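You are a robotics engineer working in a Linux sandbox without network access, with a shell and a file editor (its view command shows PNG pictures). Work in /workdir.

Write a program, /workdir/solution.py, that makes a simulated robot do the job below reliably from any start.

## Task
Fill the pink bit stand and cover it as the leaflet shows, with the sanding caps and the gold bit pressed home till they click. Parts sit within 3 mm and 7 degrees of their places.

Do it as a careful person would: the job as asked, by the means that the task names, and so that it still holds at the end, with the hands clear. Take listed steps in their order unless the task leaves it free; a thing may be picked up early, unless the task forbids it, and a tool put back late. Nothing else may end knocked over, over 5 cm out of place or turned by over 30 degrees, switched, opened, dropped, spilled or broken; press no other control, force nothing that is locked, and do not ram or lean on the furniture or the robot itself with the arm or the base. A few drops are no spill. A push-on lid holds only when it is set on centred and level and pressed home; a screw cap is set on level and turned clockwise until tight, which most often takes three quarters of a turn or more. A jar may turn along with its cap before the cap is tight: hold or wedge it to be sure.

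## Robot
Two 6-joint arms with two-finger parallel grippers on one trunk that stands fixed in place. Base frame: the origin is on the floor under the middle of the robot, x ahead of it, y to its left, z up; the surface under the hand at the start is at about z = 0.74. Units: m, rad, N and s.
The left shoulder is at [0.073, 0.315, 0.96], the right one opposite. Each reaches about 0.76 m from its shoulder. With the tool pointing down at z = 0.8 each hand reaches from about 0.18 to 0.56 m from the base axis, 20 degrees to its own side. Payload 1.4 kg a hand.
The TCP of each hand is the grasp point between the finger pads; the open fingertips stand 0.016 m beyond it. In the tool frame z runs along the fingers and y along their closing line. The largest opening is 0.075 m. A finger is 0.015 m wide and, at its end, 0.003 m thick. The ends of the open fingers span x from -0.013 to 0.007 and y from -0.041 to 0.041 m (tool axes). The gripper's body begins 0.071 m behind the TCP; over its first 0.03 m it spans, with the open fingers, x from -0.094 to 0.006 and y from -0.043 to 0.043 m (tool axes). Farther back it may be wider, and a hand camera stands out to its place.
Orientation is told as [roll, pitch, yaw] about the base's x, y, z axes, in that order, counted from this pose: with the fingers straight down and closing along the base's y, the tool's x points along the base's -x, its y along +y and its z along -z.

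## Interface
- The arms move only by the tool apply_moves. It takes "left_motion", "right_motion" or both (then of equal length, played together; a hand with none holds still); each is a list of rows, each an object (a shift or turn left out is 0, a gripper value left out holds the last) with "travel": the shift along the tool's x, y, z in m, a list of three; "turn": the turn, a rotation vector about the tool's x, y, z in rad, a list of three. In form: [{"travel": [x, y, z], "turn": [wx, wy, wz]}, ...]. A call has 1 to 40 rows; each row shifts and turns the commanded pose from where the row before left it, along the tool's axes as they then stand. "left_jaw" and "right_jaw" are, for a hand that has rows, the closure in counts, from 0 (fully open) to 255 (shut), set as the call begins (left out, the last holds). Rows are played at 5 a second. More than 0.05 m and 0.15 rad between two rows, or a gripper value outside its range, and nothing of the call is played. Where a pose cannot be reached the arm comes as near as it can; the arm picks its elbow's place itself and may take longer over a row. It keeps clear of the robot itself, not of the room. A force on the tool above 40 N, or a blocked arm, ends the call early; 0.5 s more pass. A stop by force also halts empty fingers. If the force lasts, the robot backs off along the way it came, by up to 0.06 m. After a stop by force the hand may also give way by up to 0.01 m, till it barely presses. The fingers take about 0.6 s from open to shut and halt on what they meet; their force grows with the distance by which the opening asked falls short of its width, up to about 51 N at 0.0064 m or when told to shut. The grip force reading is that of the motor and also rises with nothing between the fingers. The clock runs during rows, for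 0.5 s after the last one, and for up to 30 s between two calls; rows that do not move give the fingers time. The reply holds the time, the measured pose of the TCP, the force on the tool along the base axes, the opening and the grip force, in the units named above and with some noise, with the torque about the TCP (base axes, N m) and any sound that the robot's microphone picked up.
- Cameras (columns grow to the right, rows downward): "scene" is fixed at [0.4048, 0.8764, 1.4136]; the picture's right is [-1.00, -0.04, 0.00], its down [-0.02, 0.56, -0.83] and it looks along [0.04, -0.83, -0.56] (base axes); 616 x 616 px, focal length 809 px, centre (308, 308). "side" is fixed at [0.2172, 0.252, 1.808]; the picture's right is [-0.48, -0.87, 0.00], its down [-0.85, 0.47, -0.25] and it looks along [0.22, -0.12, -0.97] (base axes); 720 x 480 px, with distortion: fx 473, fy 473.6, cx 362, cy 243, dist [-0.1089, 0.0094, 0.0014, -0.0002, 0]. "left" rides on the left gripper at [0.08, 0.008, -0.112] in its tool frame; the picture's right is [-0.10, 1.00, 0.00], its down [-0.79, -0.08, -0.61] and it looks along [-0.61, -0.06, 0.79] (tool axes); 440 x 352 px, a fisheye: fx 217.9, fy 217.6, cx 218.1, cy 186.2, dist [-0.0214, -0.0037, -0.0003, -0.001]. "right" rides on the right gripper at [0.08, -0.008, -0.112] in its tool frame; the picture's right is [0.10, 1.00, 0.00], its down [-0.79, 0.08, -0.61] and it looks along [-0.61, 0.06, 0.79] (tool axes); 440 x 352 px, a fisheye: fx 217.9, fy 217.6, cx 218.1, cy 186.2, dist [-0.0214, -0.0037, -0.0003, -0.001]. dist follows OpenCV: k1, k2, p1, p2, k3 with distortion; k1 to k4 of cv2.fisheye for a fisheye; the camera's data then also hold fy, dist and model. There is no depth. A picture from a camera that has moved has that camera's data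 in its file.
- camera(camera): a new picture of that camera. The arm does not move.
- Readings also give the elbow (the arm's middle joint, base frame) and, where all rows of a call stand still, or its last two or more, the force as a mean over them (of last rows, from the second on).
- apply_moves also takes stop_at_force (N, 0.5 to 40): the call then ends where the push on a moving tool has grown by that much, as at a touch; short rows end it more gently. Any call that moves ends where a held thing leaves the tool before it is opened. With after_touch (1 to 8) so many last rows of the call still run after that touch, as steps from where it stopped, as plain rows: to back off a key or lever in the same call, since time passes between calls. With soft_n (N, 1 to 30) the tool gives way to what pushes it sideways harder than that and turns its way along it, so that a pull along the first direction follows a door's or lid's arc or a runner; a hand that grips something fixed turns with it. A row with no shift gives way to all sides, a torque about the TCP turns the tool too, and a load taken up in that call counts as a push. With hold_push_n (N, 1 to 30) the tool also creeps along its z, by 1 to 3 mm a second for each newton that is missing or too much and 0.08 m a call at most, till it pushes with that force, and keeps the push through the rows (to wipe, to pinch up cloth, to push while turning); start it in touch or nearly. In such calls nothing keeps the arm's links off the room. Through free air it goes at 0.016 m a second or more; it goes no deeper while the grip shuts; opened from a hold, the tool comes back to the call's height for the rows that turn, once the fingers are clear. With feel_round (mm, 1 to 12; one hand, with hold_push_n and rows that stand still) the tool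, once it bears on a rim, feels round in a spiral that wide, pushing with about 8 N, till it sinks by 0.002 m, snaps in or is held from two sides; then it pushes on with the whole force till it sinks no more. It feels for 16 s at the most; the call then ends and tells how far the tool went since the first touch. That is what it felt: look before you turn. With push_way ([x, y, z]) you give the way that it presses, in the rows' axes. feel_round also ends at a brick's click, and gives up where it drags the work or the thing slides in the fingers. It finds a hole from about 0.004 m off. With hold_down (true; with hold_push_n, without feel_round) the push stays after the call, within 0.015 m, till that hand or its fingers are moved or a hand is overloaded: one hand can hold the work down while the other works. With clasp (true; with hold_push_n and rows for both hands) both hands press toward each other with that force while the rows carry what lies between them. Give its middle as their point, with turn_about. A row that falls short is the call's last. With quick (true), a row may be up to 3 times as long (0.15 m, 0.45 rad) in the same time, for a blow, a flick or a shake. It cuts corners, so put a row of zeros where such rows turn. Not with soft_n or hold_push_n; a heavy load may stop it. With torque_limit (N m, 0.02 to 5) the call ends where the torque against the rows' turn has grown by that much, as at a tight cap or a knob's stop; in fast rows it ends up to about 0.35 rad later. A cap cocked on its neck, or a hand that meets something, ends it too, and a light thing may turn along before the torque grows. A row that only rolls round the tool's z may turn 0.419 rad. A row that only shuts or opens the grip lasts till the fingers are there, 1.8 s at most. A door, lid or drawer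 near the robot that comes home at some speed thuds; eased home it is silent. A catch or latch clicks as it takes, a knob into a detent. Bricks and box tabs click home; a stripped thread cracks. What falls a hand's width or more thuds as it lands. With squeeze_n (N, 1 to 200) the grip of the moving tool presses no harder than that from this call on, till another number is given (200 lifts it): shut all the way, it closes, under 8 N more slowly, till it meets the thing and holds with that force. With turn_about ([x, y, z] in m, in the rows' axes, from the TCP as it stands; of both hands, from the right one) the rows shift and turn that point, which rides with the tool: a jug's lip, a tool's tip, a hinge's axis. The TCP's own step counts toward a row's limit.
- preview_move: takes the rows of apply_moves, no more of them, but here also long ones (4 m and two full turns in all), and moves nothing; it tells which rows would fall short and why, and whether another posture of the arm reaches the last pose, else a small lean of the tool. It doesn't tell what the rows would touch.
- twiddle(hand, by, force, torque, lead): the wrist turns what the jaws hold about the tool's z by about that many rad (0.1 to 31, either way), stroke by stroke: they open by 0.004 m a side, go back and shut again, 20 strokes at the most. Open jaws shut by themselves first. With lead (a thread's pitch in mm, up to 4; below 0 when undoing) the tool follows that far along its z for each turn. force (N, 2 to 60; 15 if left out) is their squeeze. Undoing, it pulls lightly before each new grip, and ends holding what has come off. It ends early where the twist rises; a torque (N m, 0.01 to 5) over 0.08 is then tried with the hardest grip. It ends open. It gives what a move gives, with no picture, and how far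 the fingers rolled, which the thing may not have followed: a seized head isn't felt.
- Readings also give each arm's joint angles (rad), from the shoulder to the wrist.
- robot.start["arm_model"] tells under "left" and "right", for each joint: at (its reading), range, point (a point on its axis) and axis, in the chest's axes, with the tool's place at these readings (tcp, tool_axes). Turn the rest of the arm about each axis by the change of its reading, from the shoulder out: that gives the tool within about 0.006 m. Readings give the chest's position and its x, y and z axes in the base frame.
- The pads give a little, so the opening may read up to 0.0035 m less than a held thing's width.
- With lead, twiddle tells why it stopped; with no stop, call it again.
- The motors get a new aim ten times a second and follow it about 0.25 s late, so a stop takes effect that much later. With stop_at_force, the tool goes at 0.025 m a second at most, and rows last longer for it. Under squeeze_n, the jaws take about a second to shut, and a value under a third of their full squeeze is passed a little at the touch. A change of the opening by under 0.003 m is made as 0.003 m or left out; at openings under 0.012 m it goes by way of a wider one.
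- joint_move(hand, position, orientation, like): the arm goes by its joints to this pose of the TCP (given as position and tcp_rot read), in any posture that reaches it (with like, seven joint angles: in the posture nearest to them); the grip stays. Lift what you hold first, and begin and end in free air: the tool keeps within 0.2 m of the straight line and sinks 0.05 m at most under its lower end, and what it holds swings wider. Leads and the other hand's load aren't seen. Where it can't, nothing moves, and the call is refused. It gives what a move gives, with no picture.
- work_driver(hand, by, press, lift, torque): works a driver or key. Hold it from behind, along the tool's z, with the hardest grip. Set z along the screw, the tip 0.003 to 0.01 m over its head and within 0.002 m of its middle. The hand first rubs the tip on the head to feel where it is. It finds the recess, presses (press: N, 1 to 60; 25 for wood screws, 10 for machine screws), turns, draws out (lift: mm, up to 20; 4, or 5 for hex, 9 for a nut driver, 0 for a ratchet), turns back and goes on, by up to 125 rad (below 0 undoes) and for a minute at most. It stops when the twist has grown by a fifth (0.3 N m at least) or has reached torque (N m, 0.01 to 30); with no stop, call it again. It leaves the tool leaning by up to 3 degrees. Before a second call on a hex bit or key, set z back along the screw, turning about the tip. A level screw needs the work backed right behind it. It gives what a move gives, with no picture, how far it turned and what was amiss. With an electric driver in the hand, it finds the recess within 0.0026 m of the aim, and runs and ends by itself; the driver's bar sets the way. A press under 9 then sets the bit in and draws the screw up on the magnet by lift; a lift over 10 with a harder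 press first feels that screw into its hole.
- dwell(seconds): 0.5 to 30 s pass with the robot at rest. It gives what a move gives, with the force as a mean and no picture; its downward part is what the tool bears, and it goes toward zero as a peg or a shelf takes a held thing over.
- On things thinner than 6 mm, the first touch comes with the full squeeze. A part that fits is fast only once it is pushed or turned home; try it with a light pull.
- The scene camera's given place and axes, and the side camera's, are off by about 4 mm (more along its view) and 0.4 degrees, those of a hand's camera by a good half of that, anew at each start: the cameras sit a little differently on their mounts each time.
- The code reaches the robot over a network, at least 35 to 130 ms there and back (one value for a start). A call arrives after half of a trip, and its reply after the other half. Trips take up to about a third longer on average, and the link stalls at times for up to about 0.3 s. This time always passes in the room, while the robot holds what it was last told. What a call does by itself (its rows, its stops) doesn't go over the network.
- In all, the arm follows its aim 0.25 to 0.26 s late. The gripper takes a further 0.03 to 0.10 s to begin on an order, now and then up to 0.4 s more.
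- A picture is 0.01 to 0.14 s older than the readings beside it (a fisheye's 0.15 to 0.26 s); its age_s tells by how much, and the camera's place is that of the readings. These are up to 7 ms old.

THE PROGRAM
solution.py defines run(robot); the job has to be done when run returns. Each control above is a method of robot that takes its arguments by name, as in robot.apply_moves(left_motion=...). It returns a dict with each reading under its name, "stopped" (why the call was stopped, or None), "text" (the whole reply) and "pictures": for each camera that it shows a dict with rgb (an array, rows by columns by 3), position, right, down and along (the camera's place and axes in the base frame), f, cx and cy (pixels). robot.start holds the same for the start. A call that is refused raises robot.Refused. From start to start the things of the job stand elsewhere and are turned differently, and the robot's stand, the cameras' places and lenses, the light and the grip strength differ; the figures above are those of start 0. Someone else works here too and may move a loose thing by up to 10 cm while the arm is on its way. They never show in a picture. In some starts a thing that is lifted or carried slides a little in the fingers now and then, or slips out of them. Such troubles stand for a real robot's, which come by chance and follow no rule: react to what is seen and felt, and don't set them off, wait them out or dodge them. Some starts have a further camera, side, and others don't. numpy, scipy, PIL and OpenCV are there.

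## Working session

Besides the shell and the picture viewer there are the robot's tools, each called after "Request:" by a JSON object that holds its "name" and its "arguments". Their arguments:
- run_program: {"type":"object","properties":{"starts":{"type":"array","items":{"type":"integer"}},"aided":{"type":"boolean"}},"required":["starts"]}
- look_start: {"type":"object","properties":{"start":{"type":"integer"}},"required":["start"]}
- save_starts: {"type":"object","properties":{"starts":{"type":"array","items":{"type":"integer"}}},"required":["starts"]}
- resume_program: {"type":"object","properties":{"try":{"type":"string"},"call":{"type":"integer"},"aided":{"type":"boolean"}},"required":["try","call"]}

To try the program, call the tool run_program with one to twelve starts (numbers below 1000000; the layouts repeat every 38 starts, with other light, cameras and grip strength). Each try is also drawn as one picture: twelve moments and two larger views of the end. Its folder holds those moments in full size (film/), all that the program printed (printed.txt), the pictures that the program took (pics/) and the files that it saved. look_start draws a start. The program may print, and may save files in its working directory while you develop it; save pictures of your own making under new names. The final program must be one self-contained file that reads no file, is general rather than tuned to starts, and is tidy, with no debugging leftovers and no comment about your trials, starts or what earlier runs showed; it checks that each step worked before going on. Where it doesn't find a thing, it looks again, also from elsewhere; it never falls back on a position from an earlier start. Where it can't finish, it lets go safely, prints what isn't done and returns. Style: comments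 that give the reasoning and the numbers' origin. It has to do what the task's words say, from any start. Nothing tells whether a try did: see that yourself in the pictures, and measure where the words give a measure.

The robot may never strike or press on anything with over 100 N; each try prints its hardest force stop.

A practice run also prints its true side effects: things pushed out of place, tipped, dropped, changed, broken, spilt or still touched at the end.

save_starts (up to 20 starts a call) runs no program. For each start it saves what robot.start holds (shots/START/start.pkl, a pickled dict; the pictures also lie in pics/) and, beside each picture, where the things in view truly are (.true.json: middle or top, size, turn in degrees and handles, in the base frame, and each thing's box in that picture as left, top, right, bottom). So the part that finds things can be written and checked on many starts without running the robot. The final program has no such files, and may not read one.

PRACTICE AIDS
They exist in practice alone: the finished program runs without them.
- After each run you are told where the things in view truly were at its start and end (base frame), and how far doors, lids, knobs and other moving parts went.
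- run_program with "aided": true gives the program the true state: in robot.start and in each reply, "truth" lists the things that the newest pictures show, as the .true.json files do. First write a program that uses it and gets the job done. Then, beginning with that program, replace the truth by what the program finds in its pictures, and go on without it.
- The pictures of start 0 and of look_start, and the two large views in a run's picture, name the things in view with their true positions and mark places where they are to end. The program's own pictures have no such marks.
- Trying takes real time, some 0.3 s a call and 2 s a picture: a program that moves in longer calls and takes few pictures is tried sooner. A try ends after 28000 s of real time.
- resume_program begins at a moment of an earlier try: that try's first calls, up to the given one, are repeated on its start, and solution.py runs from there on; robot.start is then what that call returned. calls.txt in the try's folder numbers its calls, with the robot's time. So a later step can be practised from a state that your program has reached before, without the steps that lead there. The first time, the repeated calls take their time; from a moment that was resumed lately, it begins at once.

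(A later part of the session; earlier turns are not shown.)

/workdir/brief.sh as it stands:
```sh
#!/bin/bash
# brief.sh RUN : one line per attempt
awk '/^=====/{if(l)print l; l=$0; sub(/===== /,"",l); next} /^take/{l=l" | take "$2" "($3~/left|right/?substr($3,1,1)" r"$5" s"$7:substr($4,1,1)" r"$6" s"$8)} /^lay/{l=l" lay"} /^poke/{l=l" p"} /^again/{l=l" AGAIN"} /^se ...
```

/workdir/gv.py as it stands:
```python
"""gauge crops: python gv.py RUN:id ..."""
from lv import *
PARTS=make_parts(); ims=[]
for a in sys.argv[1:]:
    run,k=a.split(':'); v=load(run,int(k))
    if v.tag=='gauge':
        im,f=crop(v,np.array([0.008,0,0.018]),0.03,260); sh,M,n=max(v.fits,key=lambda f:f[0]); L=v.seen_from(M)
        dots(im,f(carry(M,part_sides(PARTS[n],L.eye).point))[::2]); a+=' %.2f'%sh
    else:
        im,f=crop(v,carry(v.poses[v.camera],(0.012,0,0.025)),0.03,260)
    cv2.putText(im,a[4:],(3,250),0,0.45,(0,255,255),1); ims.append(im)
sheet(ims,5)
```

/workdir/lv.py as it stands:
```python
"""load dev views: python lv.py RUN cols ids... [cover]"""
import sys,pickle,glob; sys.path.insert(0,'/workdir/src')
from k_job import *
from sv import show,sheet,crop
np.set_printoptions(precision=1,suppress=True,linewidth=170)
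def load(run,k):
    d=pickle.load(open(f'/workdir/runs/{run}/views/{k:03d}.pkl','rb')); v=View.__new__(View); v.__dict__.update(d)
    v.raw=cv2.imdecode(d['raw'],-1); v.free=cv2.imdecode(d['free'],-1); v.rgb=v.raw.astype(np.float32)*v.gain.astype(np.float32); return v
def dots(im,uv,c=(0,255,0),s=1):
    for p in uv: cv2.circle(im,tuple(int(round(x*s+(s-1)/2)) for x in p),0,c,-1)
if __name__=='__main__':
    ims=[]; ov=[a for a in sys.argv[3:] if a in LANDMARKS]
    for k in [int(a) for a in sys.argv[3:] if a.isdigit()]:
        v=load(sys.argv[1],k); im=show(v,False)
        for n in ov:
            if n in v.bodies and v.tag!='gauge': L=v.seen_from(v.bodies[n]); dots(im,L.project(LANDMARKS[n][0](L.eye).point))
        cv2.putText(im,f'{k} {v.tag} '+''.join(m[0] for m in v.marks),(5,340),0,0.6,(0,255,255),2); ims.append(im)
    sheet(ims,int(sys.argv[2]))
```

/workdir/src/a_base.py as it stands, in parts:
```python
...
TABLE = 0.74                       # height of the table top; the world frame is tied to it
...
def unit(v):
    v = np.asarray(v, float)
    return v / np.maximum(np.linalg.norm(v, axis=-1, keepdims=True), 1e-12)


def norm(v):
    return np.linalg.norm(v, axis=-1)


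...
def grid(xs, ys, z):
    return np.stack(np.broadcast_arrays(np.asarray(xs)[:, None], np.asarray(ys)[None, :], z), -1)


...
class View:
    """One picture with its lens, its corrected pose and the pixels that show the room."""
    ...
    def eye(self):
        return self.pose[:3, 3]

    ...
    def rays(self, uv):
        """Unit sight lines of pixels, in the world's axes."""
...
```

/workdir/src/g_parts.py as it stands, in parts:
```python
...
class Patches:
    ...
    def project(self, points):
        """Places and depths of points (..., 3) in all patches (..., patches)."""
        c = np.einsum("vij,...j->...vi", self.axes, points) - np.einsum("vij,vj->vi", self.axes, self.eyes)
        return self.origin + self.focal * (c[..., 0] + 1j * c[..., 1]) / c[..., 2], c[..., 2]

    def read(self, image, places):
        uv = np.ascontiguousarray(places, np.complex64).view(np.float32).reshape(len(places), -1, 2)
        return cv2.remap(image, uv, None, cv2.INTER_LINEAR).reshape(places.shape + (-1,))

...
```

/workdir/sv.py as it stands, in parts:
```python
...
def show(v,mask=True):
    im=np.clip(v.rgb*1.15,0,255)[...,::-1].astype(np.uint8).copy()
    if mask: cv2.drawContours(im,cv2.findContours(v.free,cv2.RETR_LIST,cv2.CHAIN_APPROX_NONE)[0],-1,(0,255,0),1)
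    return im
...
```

```bash
cd /workdir; for s in 7 8; do echo "--- $s"; ./brief.sh 032_start$s | tail -12; grep -A45 "===== gold 1" runs/032_start$s/log.txt | grep -v "^  \[v.*look" | cut -c1-170; done
```

```text
--- 7
purple 2 t 1479.5 | take purple l r0.05 s46 p p seat
cover 1 t 1547.8
handpiece 1 t 1632.7 | take handpiece r r0.02 s30 p
gold 1 t 1695.2 | take gold l r0.01 s12 p p CLICK seat !gold is not in its place
gold 2 t 1772.8 | take gold l r0.01 s15 !how the gold is held is not to be seen lay
gold 3 t 1829.6 | take gold l r0.11 s54 !how the gold is held is not to be seen lay
gold 4 t 1893.4 | take gold l r0.10 s55 !how the gold is held is not to be seen lay
gold 5 t 1957.8 | take gold l r0.10 s52 SLIP !left arm stopped: stopped in row 3 (left han
gold 6 t 1984.8 | take gold l r0.17 s65 !how the gold is held is not to be seen lay
gold 7 t 2062.3 | take gold l r0.11 s53 !how the gold is held is not to be seen lay
gold 8 t 2124.4 | take gold l r0.10 s57 !how the gold is held is not to be seen lay
gold 9 t 2191.0 | take gold l r0.09 s62 !how the gold is held is not to be seen lay
===== gold 1 t 1695.2
  fit gold m0.66 [542, 189, 778] [0.0, 0.0, 1.0] 
options [(np.float64(0.01), 'gold', True)]
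take gold left risk 0.01 slant 12 w 6.6 open 27 z [0.2, -0.0, -0.98] foot [ 4.5  0.  39.7] h [28.1]
recheck 0.51 1.0 [-0.  -0.8  0. ] ['tray']
miss [ 0.6 -0.6  1. ] push 1.2
  [v247 down l  call 1032]
width 5.3 planned 6.6
  [v248 gauge r  call 1038]
  gauge gold 0.91 foot shift [-1.4  0.  -0.1] swing -1
goal risk 0.0 slant 11
collet sighted 0.6 [-0.7  0.1 -0.3]
collet sighted 0.52 [0.8 0.2 0.3]
poke [ 0.9 -0.5] [ 0.8 -0.5] [ 0.7 -0.5] depth 6.8 lag 1.5 push 4.2 
collet sighted 0.24 [-5.7 -7.2  0.8]
poke [ 1.9 -0.5] [1.  0.8] [0.1 1.6] depth 10.2 lag 0.8 push 7.1 
  press [ 0.2 -0.  -0.8] 5.4 0
   << 1061 ['heard: snap'] None
  press [-0.1  0.  -3.1] 7.0 1
seat gold 0.37 0.39 2.56 [3.1 4.9 4.8] 2
!!!!! SETBACK the gold is not in its place
===== gold 2 t 1772.8
  fit gold m0.52 [396, 40, 875] [0.0, 0.0, 1.0] 
options [(np.float64(0.01), 'gold', True)]
take gold left risk 0.01 slant 15 w 6.6 open 30 z [0.03, -0.25, -0.97] foot [ 5.6  0.  36.4] h [122.1]
recheck 0.63 1.0 [1.6 2.  0. ] []
miss [-0.2 -0.   0.1] push 1.4
  [v258 down l  call 1079]
width 5.3 planned 6.6
  [v259 gauge r  call 1085]
  gauge gold 0.38 foot shift [-1.3 -0.   3.5] swing -11
  [v260 gauge r  call 1087]
  gauge gold 0.36 foot shift [-2.9 -0.  -0.3] swing -17
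--- 8
purple 1 t 1707.7 | take purple l r0.08 s59 p p seat
cover 1 t 1783.4
handpiece 1 t 1891.5 | take handpiece r r0.01 s19 p
gold 1 t 1953.6 | take gold l r0.02 s35 p seat !gold is not in its place
gold 2 t 2070.5 !gold is not to be found
gold 3 t 2422.8 !gold is not to be found
gold 4 t 2721.2 !gold is not to be found
gold 5 t 3091.8 !gold is not to be found
gold 6 t 3486.9 !gold is not to be found
gold 7 t 3854.8 !no way to take the gold
gold 8 t 3987.2 !no way to take the gold
gold 9 t 4001.9 !no way to take the gold
===== gold 1 t 1953.6
  fit gold m0.65 [498, 130, 778] [0.0, 0.0, 1.0] 
options [(np.float64(0.02), 'gold', True)]
take gold left risk 0.02 slant 35 w 6.6 open 24 z [0.24, -0.52, -0.82] foot [19.2  0.  35.3] h [28.3]
recheck 0.65 1.0 [-0.  -0.4  0. ] ['tray']
miss [ 0.3  0.2 -0.2] push 0.8
  [v263 down l  call 1227]
width 5.0 planned 6.6
  [v264 gauge r  call 1233]
  gauge gold 0.95 foot shift [ 1.2  0.  -0.3] swing 2
goal risk 0.0 slant 37
collet sighted 0.02 [ 1.9 -2.2  3.2]
collet sighted 0.04 [3.8 0.2 2.5]
poke [ 0.6 -0.1] [1.2 0.2] [0.6 0.1] depth 8.2 lag 2.8 push 0.1 
  press [-0.1  0.5 -3. ] 1.4 0
  press [ 0.2 -0.6 -5. ] 1.8 0
  press [-0.3  0.1 -7.4] 0.1 0
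  press [ 0.7  0.1 -9.6] 1.5 0
  press [ -0.8   0.6 -13.6] 0.3 0
  press [ -0.1   0.4 -14.2] 0.9 0
  press [ -0.3  -0.  -16. ] 0.0 0
  press [  0.2  -0.2 -17.8] 1.2 0
  press [ -0.3  -0.2 -20.7] 0.3 0
  press [  0.4  -0.3 -23. ] 1.6 0
  press [  0.1   0.1 -24.6] 1.9 0
  press [  0.1  -0.7 -26.4] 0.8 0
  press [  0.5   0.8 -29. ] 0.8 0
  press [  0.2   0.3 -31.8] -0.9 0
  press [ -0.6   0.  -33.8] 0.5 0
  press [ -0.3  -0.4 -35.5] 1.1 0
  press [ -0.   -0.2 -37.9] 0.3 0
  press [ -0.    0.1 -40.7] -0.9 0
  press [  0.    0.2 -42.8] 0.7 0
  press [ -0.5   0.5 -44.9] 1.6 0
  press [ -0.6  -0.2 -47.4] 0.4 0
  press [  0.3  -0.4 -49.7] 1.2 0
  press [  0.7  -0.4 -52.2] 1.3 0
  press [  0.2   0.2 -54.3] 0.4 0
```

```bash
cd /workdir; for s in 9 11 15; do echo "--- $s";  grep -A75 "===== gold 1" runs/032_start$s/log.txt | grep -v "^  \[v.*look" | cut -c1-170 | tail -n +4; done
```

```text
--- 9
take gold left risk 0.02 slant 35 w 6.6 open 28 z [0.47, -0.33, -0.82] foot [19.2  0.  35.3] h [28.4]
recheck 0.67 1.0 [ 0.4 -0.4  0. ] ['tray', 'stand']
miss [ 0.3  0.1 -0.1] push 0.6
  [v266 down l  call 962]
width 4.9 planned 6.6
  [v267 gauge r  call 968]
  gauge gold 0.89 foot shift [-0.1  0.   1.5] swing -1
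goal risk 0.0 slant 34
collet sighted 0.34 [0.3 0.5 0. ]
collet sighted 0.31 [1.2 0.4 1. ]
poke [ 0.5 -0.3] [0.4 0. ] [ 3.  -0.7] depth 7.8 lag 3.2 push 4.2 
  press [ 0.5 -0.1 -1.3] 2.1 0
  press [ 0.3 -0.4 -1.8] 7.0 0
  press [ 0.2 -0.6 -2.8] 7.9 0
  press [ 0.7 -0.2 -3.5] 9.5 0
  press [ 0.5 -0.7 -4. ] 11.2 0
   << 986 ['heard: snap'] None
  press [ 0.5 -0.5 -6.4] 9.0 1
seat gold 0.41 0.45 2.54 [-2.8 -2.5  6.1] 12
--- 11
take gold right risk 0.02 slant 27 w 6.6 open 25 z [0.34, 0.31, -0.89] foot [14.8  0.  37.5] h [28.2]
recheck 0.53 1.0 [-0.   0.4  0. ] ['tray']
miss [0.5 0.1 0.8] push -0.7
  [v237 down r  call 975]
width 5.1 planned 6.6
  [v238 gauge l  call 981]
  gauge gold 0.86 foot shift [-1.2  0.   0.6] swing -1
goal risk 0.0 slant 27
collet sighted 0.62 [-0.1  0.  -0.1]
collet sighted 0.58 [-0.1  0.2  0. ]
poke [-0.1  0.2] [1.1 0.2] [1.5 0.3] depth 7.8 lag 3.2 push 6.3 
  press [ 0.3  0.3 -1. ] 6.7 0
  press [ 0.6 -0.5 -3.5] 6.6 0
   << 997 ['heard: snap'] None
  press [ 0.8 -0.3 -5.3] 10.9 1
seat gold 0.53 0.53 2.57 [-0.9 -0.3  4.8] 1
--- 15
take gold right risk 0.02 slant 25 w 6.6 open 26 z [0.33, 0.27, -0.91] foot [13.2  0.  38.1] h [28.2]
recheck 0.56 1.0 [-0.  -0.4  0. ] ['tray']
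miss [-0.4  0.2  0. ] push 0.4
  [v277 down r  call 1083]
width 5.2 planned 6.6
  [v278 gauge l  call 1089]
  gauge gold 0.8 foot shift [-0.2 -0.   0.4] swing 0
goal risk 0.0 slant 25
collet sighted 0.93 [-0.4  0.4 -0.1]
collet sighted 0.55 [0.5 0.  0.4]
poke [-0.  -0.2] [0.4 0.2] [3.1 0.1] depth 7.3 lag 3.7 push 4.0 
  press [ 0.1  0.3 -1.6] 4.6 0
  press [ 0.2 -0.4 -2.6] 4.3 0
  press [-0.1 -0.  -3. ] 7.5 0
  press [ 0.1  0.8 -3.8] 9.6 0
  press [ 0.7  0.3 -4.8] 11.8 0
   << 1108 ['heard: snap'] None
  press [ 1.1  0.  -6.7] 9.9 1
seat gold 0.46 0.45 2.56 [-0.8  0.2  4.3] 4
```

```bash
cd /workdir; grep -A32 "===== handpiece 1" runs/032_start8/log.txt | cut -c1-170; grep -A24 "===== gold 1" runs/032_start8/log.txt | grep "\[v" | tr '\n' ' '
```

```text
===== handpiece 1 t 1891.5
  [v246 look r pt call 1172]
  [v247 look r tsp call 1174]
  [v248 look r  call 1176]
collet 0.54 [-0.6  0.8 -1.6]
options [(np.float64(0.01), 'handpiece', True)]
take handpiece right risk 0.01 slant 19 w 19.4 open 43 z [0.32, 0.03, -0.95] foot [11.1  0.  58.5] h [45.6]
  [v249 look r st call 1178]
miss [ 0.4 -0.3 -0.3] push -0.4
  [v250 down r  call 1185]
width 18.6 planned 19.4
goal risk 0.12 slant 19
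  [v251 look r s call 1190]
  [v252 look r sc call 1192]
poke [-0.4 -0.4] [-1.  -0.3] [-0.8  1. ] depth 10.2 lag 13.2 push 26.9 
  [v253 look r cs call 1201]
  [v254 look r c call 1203]
  [v255 look r cs call 1205]
collet 0.2 [ 4.5  1.9 -1.6]
  [v256 look r cs call 1207]
  [v257 look r cs call 1209]
  [v258 look r c call 1211]
collet 0.31 [ 3.6  1.  -2.9]
===== gold 1 t 1953.6
  [v259 look l ts call 1214]
  [v260 look l ts call 1216]
  [v261 look l t call 1218]
  fit gold m0.65 [498, 130, 778] [0.0, 0.0, 1.0] 
options [(np.float64(0.02), 'gold', True)]
take gold left risk 0.02 slant 35 w 6.6 open 24 z [0.24, -0.52, -0.82] foot [19.2  0.  35.3] h [28.3]
  [v262 look l t call 1220]
recheck 0.65 1.0 [-0.  -0.4  0. ] ['tray']
miss [ 0.3  0.2 -0.2] push 0.8
  [v259 look l ts call 1214]   [v260 look l ts call 1216]   [v261 look l t call 1218]   [v262 look l t call 1220]   [v263 down l  call 1227]   [v264 gauge r  call 1233]   [v265 look l cs call 1236]   [v266 look r cst call 1238]   [v267 look r sct call 1240]   [v268 look l cs call 1243] 
```

```bash
cd /workdir; OMP_NUM_THREADS=1 python lv.py 032_start8 3 251 252 253 254 265 268; for s in 7 9 11 15 1; do grep -A22 "===== handpiece 1" runs/032_start$s/log.txt | grep "poke\|take\|goal\|collet" | cut -c1-150; done
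```

```text
collet 0.77 [-0.2 -0.6 -1.5]
take handpiece right risk 0.02 slant 30 w 19.4 open 38 z [0.49, 0.1, -0.87] foot [24.   0.  56.2] h [47.5]
goal risk 0.04 slant 30
poke [-0.3  0. ] [1.3 0.1] [-1.3  2.4] depth 41.2 lag 0.1 push 0.9 
collet 1.02 [-1.8  2.  -1.8]
collet 0.45 [-1.1 -0.2 -0.9]
take handpiece right risk 0.01 slant 26 w 19.4 open 40 z [0.42, 0.09, -0.9] foot [21.1  0.  56.4] h [47.4]
goal risk 0.07 slant 26
poke [-0.1  0.2] [-0.2  0.2] [-0.7 -1.5] depth 40.8 lag 0.5 push 0.1 
collet 0.57 [ 1.7 -0.6 -1.8]
collet 0.64 [-0.4 -0.2 -0.4]
take handpiece right risk 0.01 slant 15 w 19.4 open 37 z [0.26, 0.01, -0.97] foot [ 8.3  0.  60.6] h [48.6]
goal risk 0.03 slant 15
poke [-0.   0.4] [-0.1  1. ] [-0.5 -1.5] depth 40.7 lag 0.6 push 1.2 
collet 0.75 [-0.2 -2.  -1.5]
collet 0.55 [-0.9 -0.4 -0.8]
take handpiece right risk 0.01 slant 25 w 19.4 open 42 z [0.42, -0.06, -0.91] foot [21.7  0.  58.9] h [50.]
goal risk 0.01 slant 25
poke [-0.2  0. ] [-0.2  0.3] [ 0.9 -1.4] depth 41.3 lag -0.0 push -0.2 
collet 0.89 [ 2.2 -0.2 -0.9]
collet 0.62 [-1.1  0.8 -1.3]
take handpiece right risk 0.02 slant 30 w 19.4 open 43 z [0.5, 0.02, -0.87] foot [23.3  0.  52.9] h [44.5]
goal risk 0.46 slant 30
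goal risk 0.46 slant 30
goal risk 0.46 slant 30
goal risk 0.46 slant 30
```

View /workdir/view/a.png

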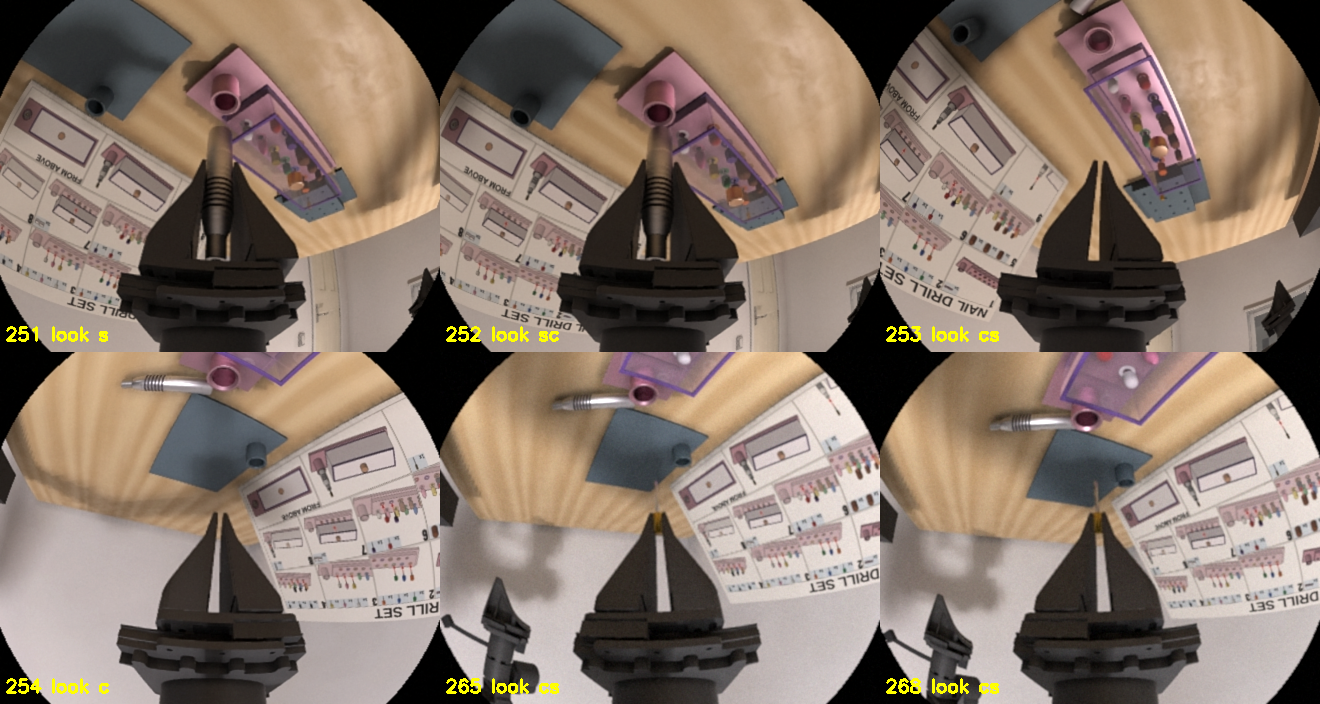

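```bash
cd /workdir; ./brief.sh 032_start1 | head -40 | cut -c1-150; grep -A90 "===== large cap 1" runs/032_start1/log.txt | grep -v "^  \[v.*look" | cut -c1-150 | head -70
```

```text
blue 1 t 80.4 | take blue l r0.02 s30 SLIP AGAIN !it slipped out of the fingers
orange 1 t 127.9 | take orange l r0.13 s60 p p seat
green 1 t 213.5 | take green l r0.07 s50 !green is no longer where it was
green 2 t 236.1 | take green l r0.03 s-91 lay
blue 2 t 274.6 | take blue l r0.11 s60 p seat
green 3 t 370.8 | take green l r0.05 s45 p p seat
pink 1 t 442.8 | take pink r r0.03 s35 p p p seat
yellow 1 t 518.2 | take yellow l r0.19 s-166 lay
yellow 2 t 559.6 | take yellow l r0.06 s56 p seat
white 1 t 630.5 | take white l r0.12 s127 lay
white 2 t 669.3 | take white r r0.06 s48 p seat
small mandrel 1 t 742.9 | take small l r0.04 s35 SLIP !left arm stopped: stopped in row 13 (left ha
medium mandrel 1 t 774.5 | take medium l r0.05 s123 lay
medium mandrel 2 t 818.6 | take medium l r0.09 s58 p p p p p p p p p p p p AGAIN p p p seat
large mandrel 1 t 1003.9 | take large l r0.05 s-119 lay
large mandrel 2 t 1048.5 | take large l r0.07 s55 p p p p p p p p p p p seat
small mandrel 2 t 1182.7 | take small r r0.21 s-84 lay
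small mandrel 3 t 1249.7 | take small r r0.11 s50 p p p p seat
medium cap 1 t 1340.5 | take medium r r0.03 s31 p seat CLICK seat
small cap 1 t 1439.3 | take small l r0.12 s-90 lay
small cap 2 t 1494.8 | take small r r0.04 s18 !fingers did not close on the small cap
large cap 1 t 1528.0 | take large l r0.10 s65 p seat CLICK seat seat seat !large cap does not go home
large cap 2 t 1742.5 !large cap is not to be found
small cap 3 t 2101.3 | take small l r0.12 s53 p p seat CLICK seat
large cap 3 t 2200.5 !large cap is not to be found
large cap 4 t 2531.5 !large cap is not to be found
large cap 5 t 2869.1 !large cap is not to be found
large cap 6 t 3229.5 !large cap is not to be found
large cap 7 t 3610.8 | take large r r0.32 s-13 !fingers did not close on the large cap
large cap 8 t 3810.2 | take large r r0.24 s53 !fingers did not close on the large cap
large cap 9 t 3847.3 | take large r r0.32 s52 !fingers did not close on the large cap
purple 1 t 3886.8 | take purple r r0.11 s135 lay
purple 2 t 3937.4 | take purple r r0.07 s52 p seat
red 1 t 4001.6 | take red l r0.08 s-42 lay
red 2 t 4041.9 | take red r r0.08 s54 p seat
cover 1 t 4114.5
handpiece 1 t 4223.1 | take handpiece r r0.02 s30 AGAIN AGAIN AGAIN !handpiece cannot be put in as it is held lay
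handpiece 2 t 4273.1 !handpiece's top is not to be seen
handpiece 3 t 4293.9 !handpiece's top is not to be seen
handpiece 4 t 4316.3 !handpiece's top is not to be seen
===== large cap 1 t 1528.0
  fit large cap m0.64 [421, 19, 748] [-0.18, -0.98, -0.0] 
options [(np.float64(0.1), 'large cap', True)]
take large cap left risk 0.10 slant 65 w 15.6 open 32 z [0.19, 0.39, -0.9] foot [10.7  0.  17.6] h [1.]
recheck 0.63 1.0 [-0.4 -0.4  0. ] ['tray', 'stand']
miss [ 0.5 -0.4 -0. ] push 0.0
  [v204 down l  call 952]
width 15.0 planned 15.6
  [v205 gauge r  call 958]
  gauge large cap 0.88 foot shift [-0.4  0.  -0.7] swing 0
goal risk 0.0 slant 65
poke [-0.1 -0.2] [ 0.3 -0.3] [-0.1  0.5] depth 12.5 lag -0.5 push 2.2 
seat large cap 0.59 0.6 2.53 [ 0.3 -0.4 -0.3] 0
   << 986 ['heard: snap'] None
  press [ 0.6 -0.6 -0.7] 1.7 0
  press [ 1.7 -1.5 -0.9] 3.4 0
  press [ 1.5 -2.4 -1.1] 3.3 0
  press [ 1.6 -2.3 -1.3] 4.0 0
  press [ 1.8 -1.6 -1.4] 4.1 0
  press [ 1.5 -2.3 -1.7] 5.9 0
  press [ 1.5 -1.  -1.8] 5.0 0
  press [ 0.8 -1.8 -2.3] 6.0 0
  press [ 0.8 -1.4 -2.4] 5.5 0
  press [ 1.  -1.2 -2.4] 6.9 0
  press [ 1.3 -1.5 -2.7] 7.1 0
  press [ 1.8 -2.6 -2.9] 7.7 0
  press [ 1.4 -2.  -3.3] 8.6 0
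  press [ 1.2 -1.4 -3.4] 9.4 0
  press [ 0.9 -0.9 -3.7] 9.3 0
  press [ 1.2 -1.6 -4.4] 9.5 0
  press [ 1.3 -2.  -4.8] 9.6 0
  press [ 1.7 -2.4 -4.9] 9.7 0
  press [ 1.3 -0.9 -5.1] 9.2 0
  press [ 0.8 -1.3 -5.5] 12.0 0
  press [ 0.9 -1.8 -5.8] 11.6 0
  press [ 1.8 -1.9 -6.2] 12.5 0
  press [ 1.2 -1.9 -6.4] 12.0 0
  press [ 1.2 -1.  -6.7] 12.2 0
  press [ 1.  -1.2 -6.9] 12.3 0
  press [ 1.2 -1.2 -7.1] 13.4 0
  press [ 0.7 -1.4 -7.3] 12.9 0
  press [ 1.2 -1.6 -7.6] 13.6 0
  press [ 1.1 -1.9 -8.3] 13.8 0
  press [ 0.9 -1.1 -9.2] 15.1 0
seat large cap 0.57 0.57 1.88 [ 1.5  0.3 -0.3] 2
  press [ 0.7 -1.2 -0.2] 3.0 0
  press [ 1.6 -2.5 -0.3] 3.0 0
  press [ 1.6 -2.5 -0.7] 4.5 0
  press [ 1.6 -1.8 -0.7] 4.8 0
  press [ 1.1 -1.6 -0.9] 5.1 0
  press [ 1.3 -1.4 -1.3] 5.3 0
  press [ 1.3 -1.6 -1.5] 6.6 0
  press [ 1.  -1.8 -1.9] 6.8 0
  press [ 1.8 -1.5 -1.9] 6.4 0
  press [ 1.6 -1.6 -2.1] 7.3 0
  press [ 2.  -2.9 -2.2] 8.1 0
  press [ 1.6 -1.4 -2.5] 7.8 0
  press [ 1.4 -1.5 -2.9] 8.0 0
  press [ 1.  -1.6 -3.1] 8.3 0
  press [ 1.8 -1.8 -3.7] 9.6 0
  press [ 1.2 -1.1 -3.5] 9.1 0
  press [ 1.6 -1.5 -4.6] 10.1 0
  press [ 1.2 -1.3 -4.8] 11.2 0
  press [ 0.9 -1.7 -5. ] 11.6 0
  press [ 1.4 -1.5 -5.3] 12.2 0
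  press [ 0.6 -1.8 -5.4] 13.2 0
  press [ 1.1 -0.9 -5.9] 13.2 0
  press [ 1.7 -1.4 -5.8] 12.4 0
  press [ 2.3 -2.4 -6.1] 12.8 0
  press [ 0.6 -1.1 -6. ] 12.0 0
```

```bash
cd /workdir; ./brief.sh 032_start15 | cut -c1-150; grep -n -B14 -A3 "passed its limit" runs/032_start15/log.txt | cut -c1-170 | head -30; grep -A22 "===== pink 1" runs/032_start15/log.txt | cut -c1-170
```

```text
green 1 t 91.0 | take green l r0.01 s15 p seat
orange 1 t 161.7 | take orange r r0.05 s-115 lay
orange 2 t 206.7 | take orange r r0.06 s49 p seat
blue 1 t 275.3 | take blue l r0.08 s114 lay
blue 2 t 321.5 | take blue l r0.07 s52 p seat
white 1 t 387.8 | take white l r0.02 s25 p p p p p p p seat
yellow 1 t 497.8 | take yellow l r0.04 s91 lay
yellow 2 t 536.3 | take yellow l r0.06 s53 p p p p p p p seat
pink 1 t 643.9 | take pink l r0.51 s-59 !fingers did not close on the pink
pink 2 t 671.7 !no way to take the pink
pink 3 t 682.7 !no way to take the pink
pink 4 t 698.1 !no way to take the pink
pink 5 t 711.3 !no way to take the pink
pink 6 t 726.6 !left arm stopped: stopped in row 11 (left ha !no way to take the pink
pink 7 t 738.5 !no way to take the pink
pink 8 t 753.1 !no way to take the pink
pink 9 t 771.1 !no way to take the pink
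small mandrel 1 t 785.1 | take small l r0.02 s20 p seat
medium mandrel 1 t 848.8 | take medium l r0.01 s20 p seat
large mandrel 1 t 911.5 | take large l r0.05 s116 lay
large mandrel 2 t 951.4 | take large l r0.05 s56 p seat
small cap 1 t 1016.4 | take small r r0.03 s-4 !how the small cap is held is not to be seen lay
medium cap 1 t 1089.5 | take medium l r0.02 s20 p seat CLICK seat
small cap 2 t 1176.8 | take small l r0.14 s62 p seat CLICK seat
large cap 1 t 1271.2 | take large l r0.03 s125 lay
large cap 2 t 1306.3 | take large l r0.05 s56 p seat CLICK seat
red 1 t 1388.8 | take red r r0.02 s22 p seat
purple 1 t 1459.7 | take purple l r0.07 s-125 lay
purple 2 t 1506.0 | take purple l r0.06 s50 p p p seat
cover 1 t 1592.4
handpiece 1 t 1721.2 | take handpiece r r0.01 s25 p
gold 1 t 1776.9 | take gold r r0.02 s25 p CLICK seat
226-  [v103 look l t call 421]
227-  [v104 look l  call 423]
228-  fit pink m0.62 [688, 168, 746] [-0.96, -0.28, 0.04] err [-1.3  0.1 -0.1] tilt 90
229-options [(np.float64(2.1), 'pink', True), (np.float64(1.93), 'pink', False)]
230-!!!!! SETBACK no way to take the pink
231-===== pink 5 t 711.3
232-  [v105 look l t call 426]
233-  [v106 look l t call 428]
234-  [v107 look l t call 430]
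235-  fit pink m0.63 [689, 168, 746] [-0.96, -0.28, -0.0] err [0.4 0.5 0. ] tilt 90
236-options [(np.float64(2.11), 'pink', True), (np.float64(2.17), 'pink', False)]
237-!!!!! SETBACK no way to take the pink
238-===== pink 6 t 726.6
239-  [v108 look l t call 433]
240:   << 434 ['stopped in row 11 (left hand): the force on the tool passed its limit at 40 N (the readings are from after the stop); the commanded pose is now the measur
241:!!!!! SETBACK the left arm stopped: stopped in row 11 (left hand): the force on the tool passed its limit at 40 N (the readings are from after the stop); the commande
242-  [v109 look l  call 436]
243-  [v110 look l  call 438]
244-  fit pink m0.38 [688, 167, 746] [-0.96, -0.29, 0.0] err [-0.9 -0.1 -0. ] tilt 90
===== pink 1 t 643.9
  [v91 look l  call 389]
  [v92 look l t call 391]
  [v93 look l t call 393]
  fit pink m0.69 [661, 187, 746] [-0.94, 0.35, 0.01] err [-2.6  1.1 -0. ] tilt 90
options [(np.float64(2.11), 'pink', True), (np.float64(0.61), 'pink', False)]
take pink left risk 0.51 slant -59 w 10.1 open 27 z [0.49, -0.07, -0.87] foot [-37.6   0.   34.9] h [0.]
  [v94 look l t call 395]
recheck 0.65 1.0 [-0.4  0.4  0. ] ['tray']
miss [-0.1  0.1  0.2] push 0.3
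  [v95 down l  call 400]
width 0.1 planned 10.0
!!!!! SETBACK the fingers did not close on the pink
===== pink 2 t 671.7
  [v96 look l ts call 405]
  [v97 look l  call 407]
  [v98 look l  call 409]
  fit pink m0.62 [686, 169, 746] [-0.97, -0.23, -0.0] err [-2.6  1.2  0. ] tilt 90
options [(np.float64(2.11), 'pink', True), (np.float64(2.17), 'pink', False)]
!!!!! SETBACK no way to take the pink
===== pink 3 t 682.7
  [v99 look l t call 412]
  [v100 look l  call 414]
```

```bash
cd /workdir; python - <<'E'
from lv import *
ims=[]
for s in (15,1,8):
    S=pickle.load(open(f'shots/{s}/start.pkl','rb')); im=cv2.cvtColor(S['pictures']['scene']['rgb'],cv2.COLOR_RGB2BGR).copy(); v=View('scene',S['pictures']['scene'])
    for x in (0.6,0.66,0.7,0.75): dots(im,v.project(np.array([(x,y,TABLE) for y in np.arange(-0.5,0.5,0.01)])),(0,255,0))
    ims.append(im[100:520])
a=np.hstack(ims)
b=[show(load('032_start15',k),False) for k in (91,94,108,109)]
b=np.hstack(b); b=np.pad(b,((0,0),(0,a.shape[1]-b.shape[1]),(0,0)))
cv2.imwrite('view/a.png',np.vstack([a,b]))
for k in (107,108,109):
    v=load('032_start15',k); print(k,v.poses['left'][:3,3]*1000,v.poses['left'][:3,2].round(2).tolist(),v.eye*1000)
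E
sed -n 430,436p runs/032_start15/calls.txt | cut -c1-200; cat shots/15/pics/000_scene.true.json | head -c 600
```

```text
107 [663.9 202.8 836.7] [0.33, -0.5, -0.8] [596.1 317.2 877.1]
108 [655.7 200.8 825.5] [0.29, -0.51, -0.81] [590.2 315.7 868.4]
109 [636.4 161.6 839.7] [0.78, 0.03, -0.63] [497.5 161.  846.4]
430 724.1 s camera
431 726.6 s apply_moves
432 728.5 s apply_moves
433 728.6 s camera
434 731.4 s apply_moves
435 735.8 s apply_moves
436 735.9 s camera
{"time_s": 0.0, "things": [{"name": "bit stand", "centre": [0.448, -0.108, 0.765], "size": [0.255, 0.084, 0.05], "yaw": 6.0, "tilt": 0, "foot_top_z": [0.74, 0.79], "box": [247, 302, 426, 443]}, {"name": "orange polisher", "centre": [0.422, 0.02, 0.752], "size": [0.012, 0.012, 0.042], "yaw": -145.0, "tilt": 90, "foot_top_z": [0.746, 0.758], "box": [267, 418, 280, 447]}, {"name": "blue polisher", "centre": [0.571, 0.084, 0.746], "size": [0.012, 0.012, 0.047], "yaw": -156.0, "tilt": 90, "foot_top_z": [0.738, 0.754], "box": [159, 378, 179, 404]}, {"name": "green polisher", "centre": [0.458, 0.042,
```

View /workdir/view/a.png

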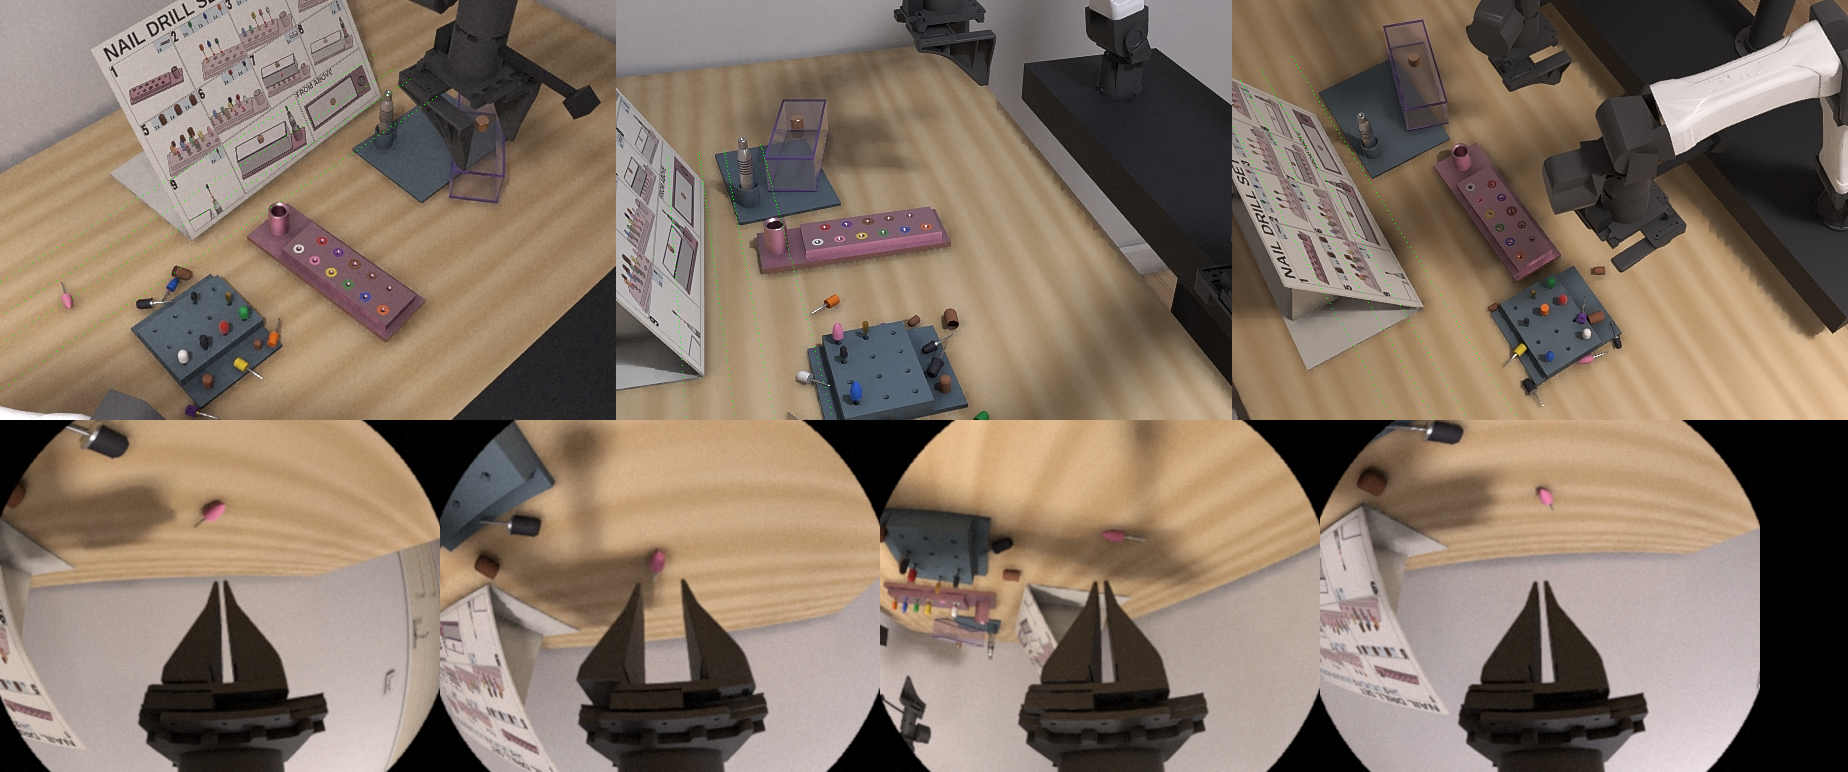

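```bash
cd /workdir; python - <<'E'
from lv import *
def plane(v,uv,z=TABLE): r=v.rays(np.array(uv,float)); return v.eye+r*(z-v.eye[2])/r[2]
S=pickle.load(open('shots/15/start.pkl','rb')); v=View('scene',S['pictures']['scene'])
a,b=plane(v,(192,338)),plane(v,(380,203)); print(a*1000,b*1000,norm(a-b),plane(v,(111,274))*1000)
r=v.rays(np.array((91,147.))); n=unit(b-a); t=(a-v.eye)@n/(r@n); print('top',(v.eye+t*r)*1000)
ims=[]
for s in range(38):
    S=pickle.load(open(f'shots/{s}/start.pkl','rb')); v=View('scene',S['pictures']['scene'])
    g=grid(np.arange(0.8,0.4,-0.004),np.arange(0.45,-0.55,-0.004),TABLE); im=cv2.cvtColor(v.read(v.project(g)).astype(np.uint8),cv2.COLOR_RGB2BGR)
    cv2.putText(im,str(s),(2,12),0,0.45,(0,255,0),1); im[35,::3]=(0,255,0); im[50,::3]=(0,0,255); ims.append(im)
ims+=[0*im]*4
cv2.imwrite('view/a.png',np.vstack([np.hstack(ims[i:i+6]) for i in range(0,42,6)]))
E
```

```text
[632.2  -5.1 740. ] [ 652.7 -417.4  740. ] 0.4127824193711007 [819.9  11.6 740. ]
top [794.    2.9 997.5]
```

View /workdir/view/a.png

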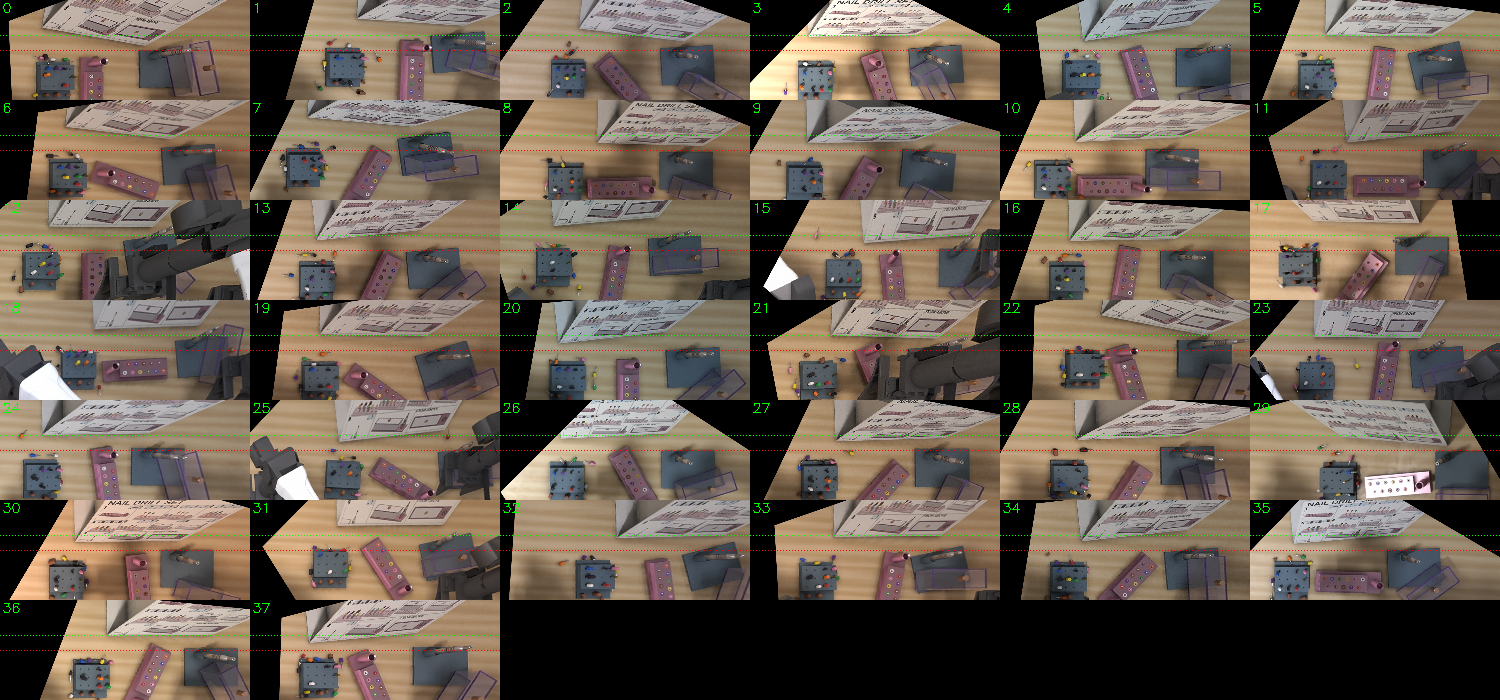

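```bash
cd /workdir; grep -n "gauge" runs/032_start7/log.txt | tail -44 | tr '\n' ' ' | sed 's/  */ /g' | cut -c1-1500; echo; grep -A16 "===== small cap 1" runs/032_start15/log.txt | cut -c1-150;  grep -A24 "===== small cap 1" runs/032_start7/log.txt | grep -v look | cut -c1-150
```

```text
557: [v248 gauge r call 1038] 558: gauge gold 0.91 foot shift [-1.4 0. -0.1] swing -1 587: [v259 gauge r call 1085] 588: gauge gold 0.38 foot shift [-1.3 -0. 3.5] swing -11 589: [v260 gauge r call 1087] 590: gauge gold 0.36 foot shift [-2.9 -0. -0.3] swing -17 591: [v261 gauge r call 1089] 592: gauge gold 0.4 foot shift [ 8.2 -0. -0.4] swing 22 608: [v268 gauge r call 1121] 609: gauge gold 0.22 foot shift [ 3.1 -0. -7.8] swing 28 610: [v269 gauge r call 1123] 611: gauge gold 0.16 foot shift [ 1. -0. -9.8] swing 34 612: [v270 gauge r call 1125] 613: gauge gold 0.2 foot shift [ 3.9 0. -7.2] swing 25 629: [v277 gauge r call 1156] 630: gauge gold 0.2 foot shift [ 1.9 -0. -7.1] swing 23 631: [v278 gauge r call 1158] 632: gauge gold 0.25 foot shift [ 4. 0. -5.9] swing 20 633: [v279 gauge r call 1160] 634: gauge gold 0.17 foot shift [ 1.9 0. -6.3] swing 21 669: [v295 gauge r call 1210] 670: gauge gold 0.28 foot shift [-0.1 0. -6.9] swing 27 671: [v296 gauge r call 1212] 672: gauge gold 0.27 foot shift [ 9.1 -0. -3. ] swing 16 673: [v297 gauge r call 1214] 674: gauge gold 0.35 foot shift [-4.2 0. 4. ] swing -25 690: [v304 gauge r call 1243] 691: gauge gold 0.3 foot shift [ 6.3 0. -4.7] swing 16 692: [v305 gauge r call 1245] 693: gauge gold 0.29 foot shift [ 5.7 0. -5.8] swing 18 694: [v306 gauge r call 1247] 695: gauge gold 0.3 foot shift [-1.4 0. 3.4] swing -17 711: [v313 gauge r call 1277] 712: gauge gold 0.21 foot shift [ 0.8 0. -7. ] swing 28 713: [v314 gauge r call 1279] 714: ga

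===== small cap 1 t 1016.4
  [v156 look l ts call 597]
  [v157 look l st call 599]
  [v158 look l ts call 601]
  fit small cap m0.65 [436, 40, 753] [0.0, 0.0, 1.0] err [-0.3 -1.2 -0.3] tilt 0
options [(np.float64(0.03), 'small cap', True)]
take small cap right risk 0.03 slant -4 w 9.6 open 24 z [0.06, -0.04, -1.0] foot [-1.3  0.  20.1] h [9.4]
  [v159 look r ts call 604]
recheck 0.37 1.0 [ 0.4 -0.   0. ] ['tray', 'stand']
miss [-0.2 -0.2  0.6] push 1.3
  [v160 down r  call 608]
width 8.8 planned 9.6
  [v161 gauge l  call 614]
  gauge small cap 0.32 foot shift [-6.   0.   8.1] swing -13
  gauge medium cap 0.27 foot shift [-4.7  0.   8.9] swing -11
  [v162 gauge l  call 616]
  gauge small cap 0.36 foot shift [-2.5 -0.   3.4] swing -36
===== small cap 1 t 1148.6
  fit small cap m0.57 [449, 308, 745] [0.95, 0.32, -0.0] err [ 1.5 -0.6 -0.2] tilt 90
options [(np.float64(0.37), 'small cap', True), (np.float64(0.19), 'small cap', False)]
take small cap left risk 0.09 slant -154 w 14.6 open 39 z [-0.0, -0.0, -1.0] foot [ 2.8  7.3 12.3] h [1.1]
recheck 0.4 1.0 [ 1.2 -0.8  0. ] ['tray']
miss [-0.2 -0.1 -0.1] push 1.1
  [v168 down l  call 710]
width 14.4 planned 14.6
lay small cap left risk 0.07 slant -154 w 14.6 open 21 z [-0.07, -0.04, -1.0] foot [ 2.8  7.3 12.3] h [1.5]
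===== small cap 2 t 1187.1
  fit small cap m0.62 [314, -96, 745] [-0.49, 0.87, -0.0] err [-0.6  1.7 -0.2] tilt 90
options [(np.float64(0.13), 'small cap', True)]
take small cap right risk 0.13 slant 60 w 9.6 open 25 z [0.25, -0.44, -0.86] foot [10.3  0.  18.4] h [0.2]
recheck 0.49 1.0 [ 0.4 -0.4  0. ] ['stand', 'tray']
miss [ 0.1  0.3 -0.4] push 1.9
  [v174 down r  call 735]
```

```bash
cd /workdir; OMP_NUM_THREADS=1 python gv.py 032_start7:248 032_start7:258 032_start7:259 032_start7:268 032_start7:277 032_start15:160 032_start15:161 032_start15:162 032_start15:163 032_start7:175; sed -n '/===== small cap 2/,/===== /p' runs/032_start7/log.txt | grep -v look | tail -n +8| cut -c1-150
```

```text
width 8.7 planned 9.6
  [v175 gauge l  call 741]
  gauge small cap 0.5 foot shift [ -7.9  -0.  -10.1] swing -222
  [v176 gauge l  call 743]
  gauge small cap 0.79 foot shift [-10.1   0.   -3.9] swing -188
goal risk 63.84 slant -128
again: the small cap cannot be put in as it is held
  [v177 gauge l  call 748]
  gauge small cap 0.57 foot shift [-1.3 -0.  -1.1] swing 2
goal risk 61.6 slant -126
!!!!! SETBACK the small cap cannot be put in as it is held
lay small cap right risk 0.06 slant -126 w 9.7 open 16 z [-0.1, -0.57, -0.81] foot [-1.   0.  13.5] h [2.4]
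===== small cap 3 t 1274.6
```

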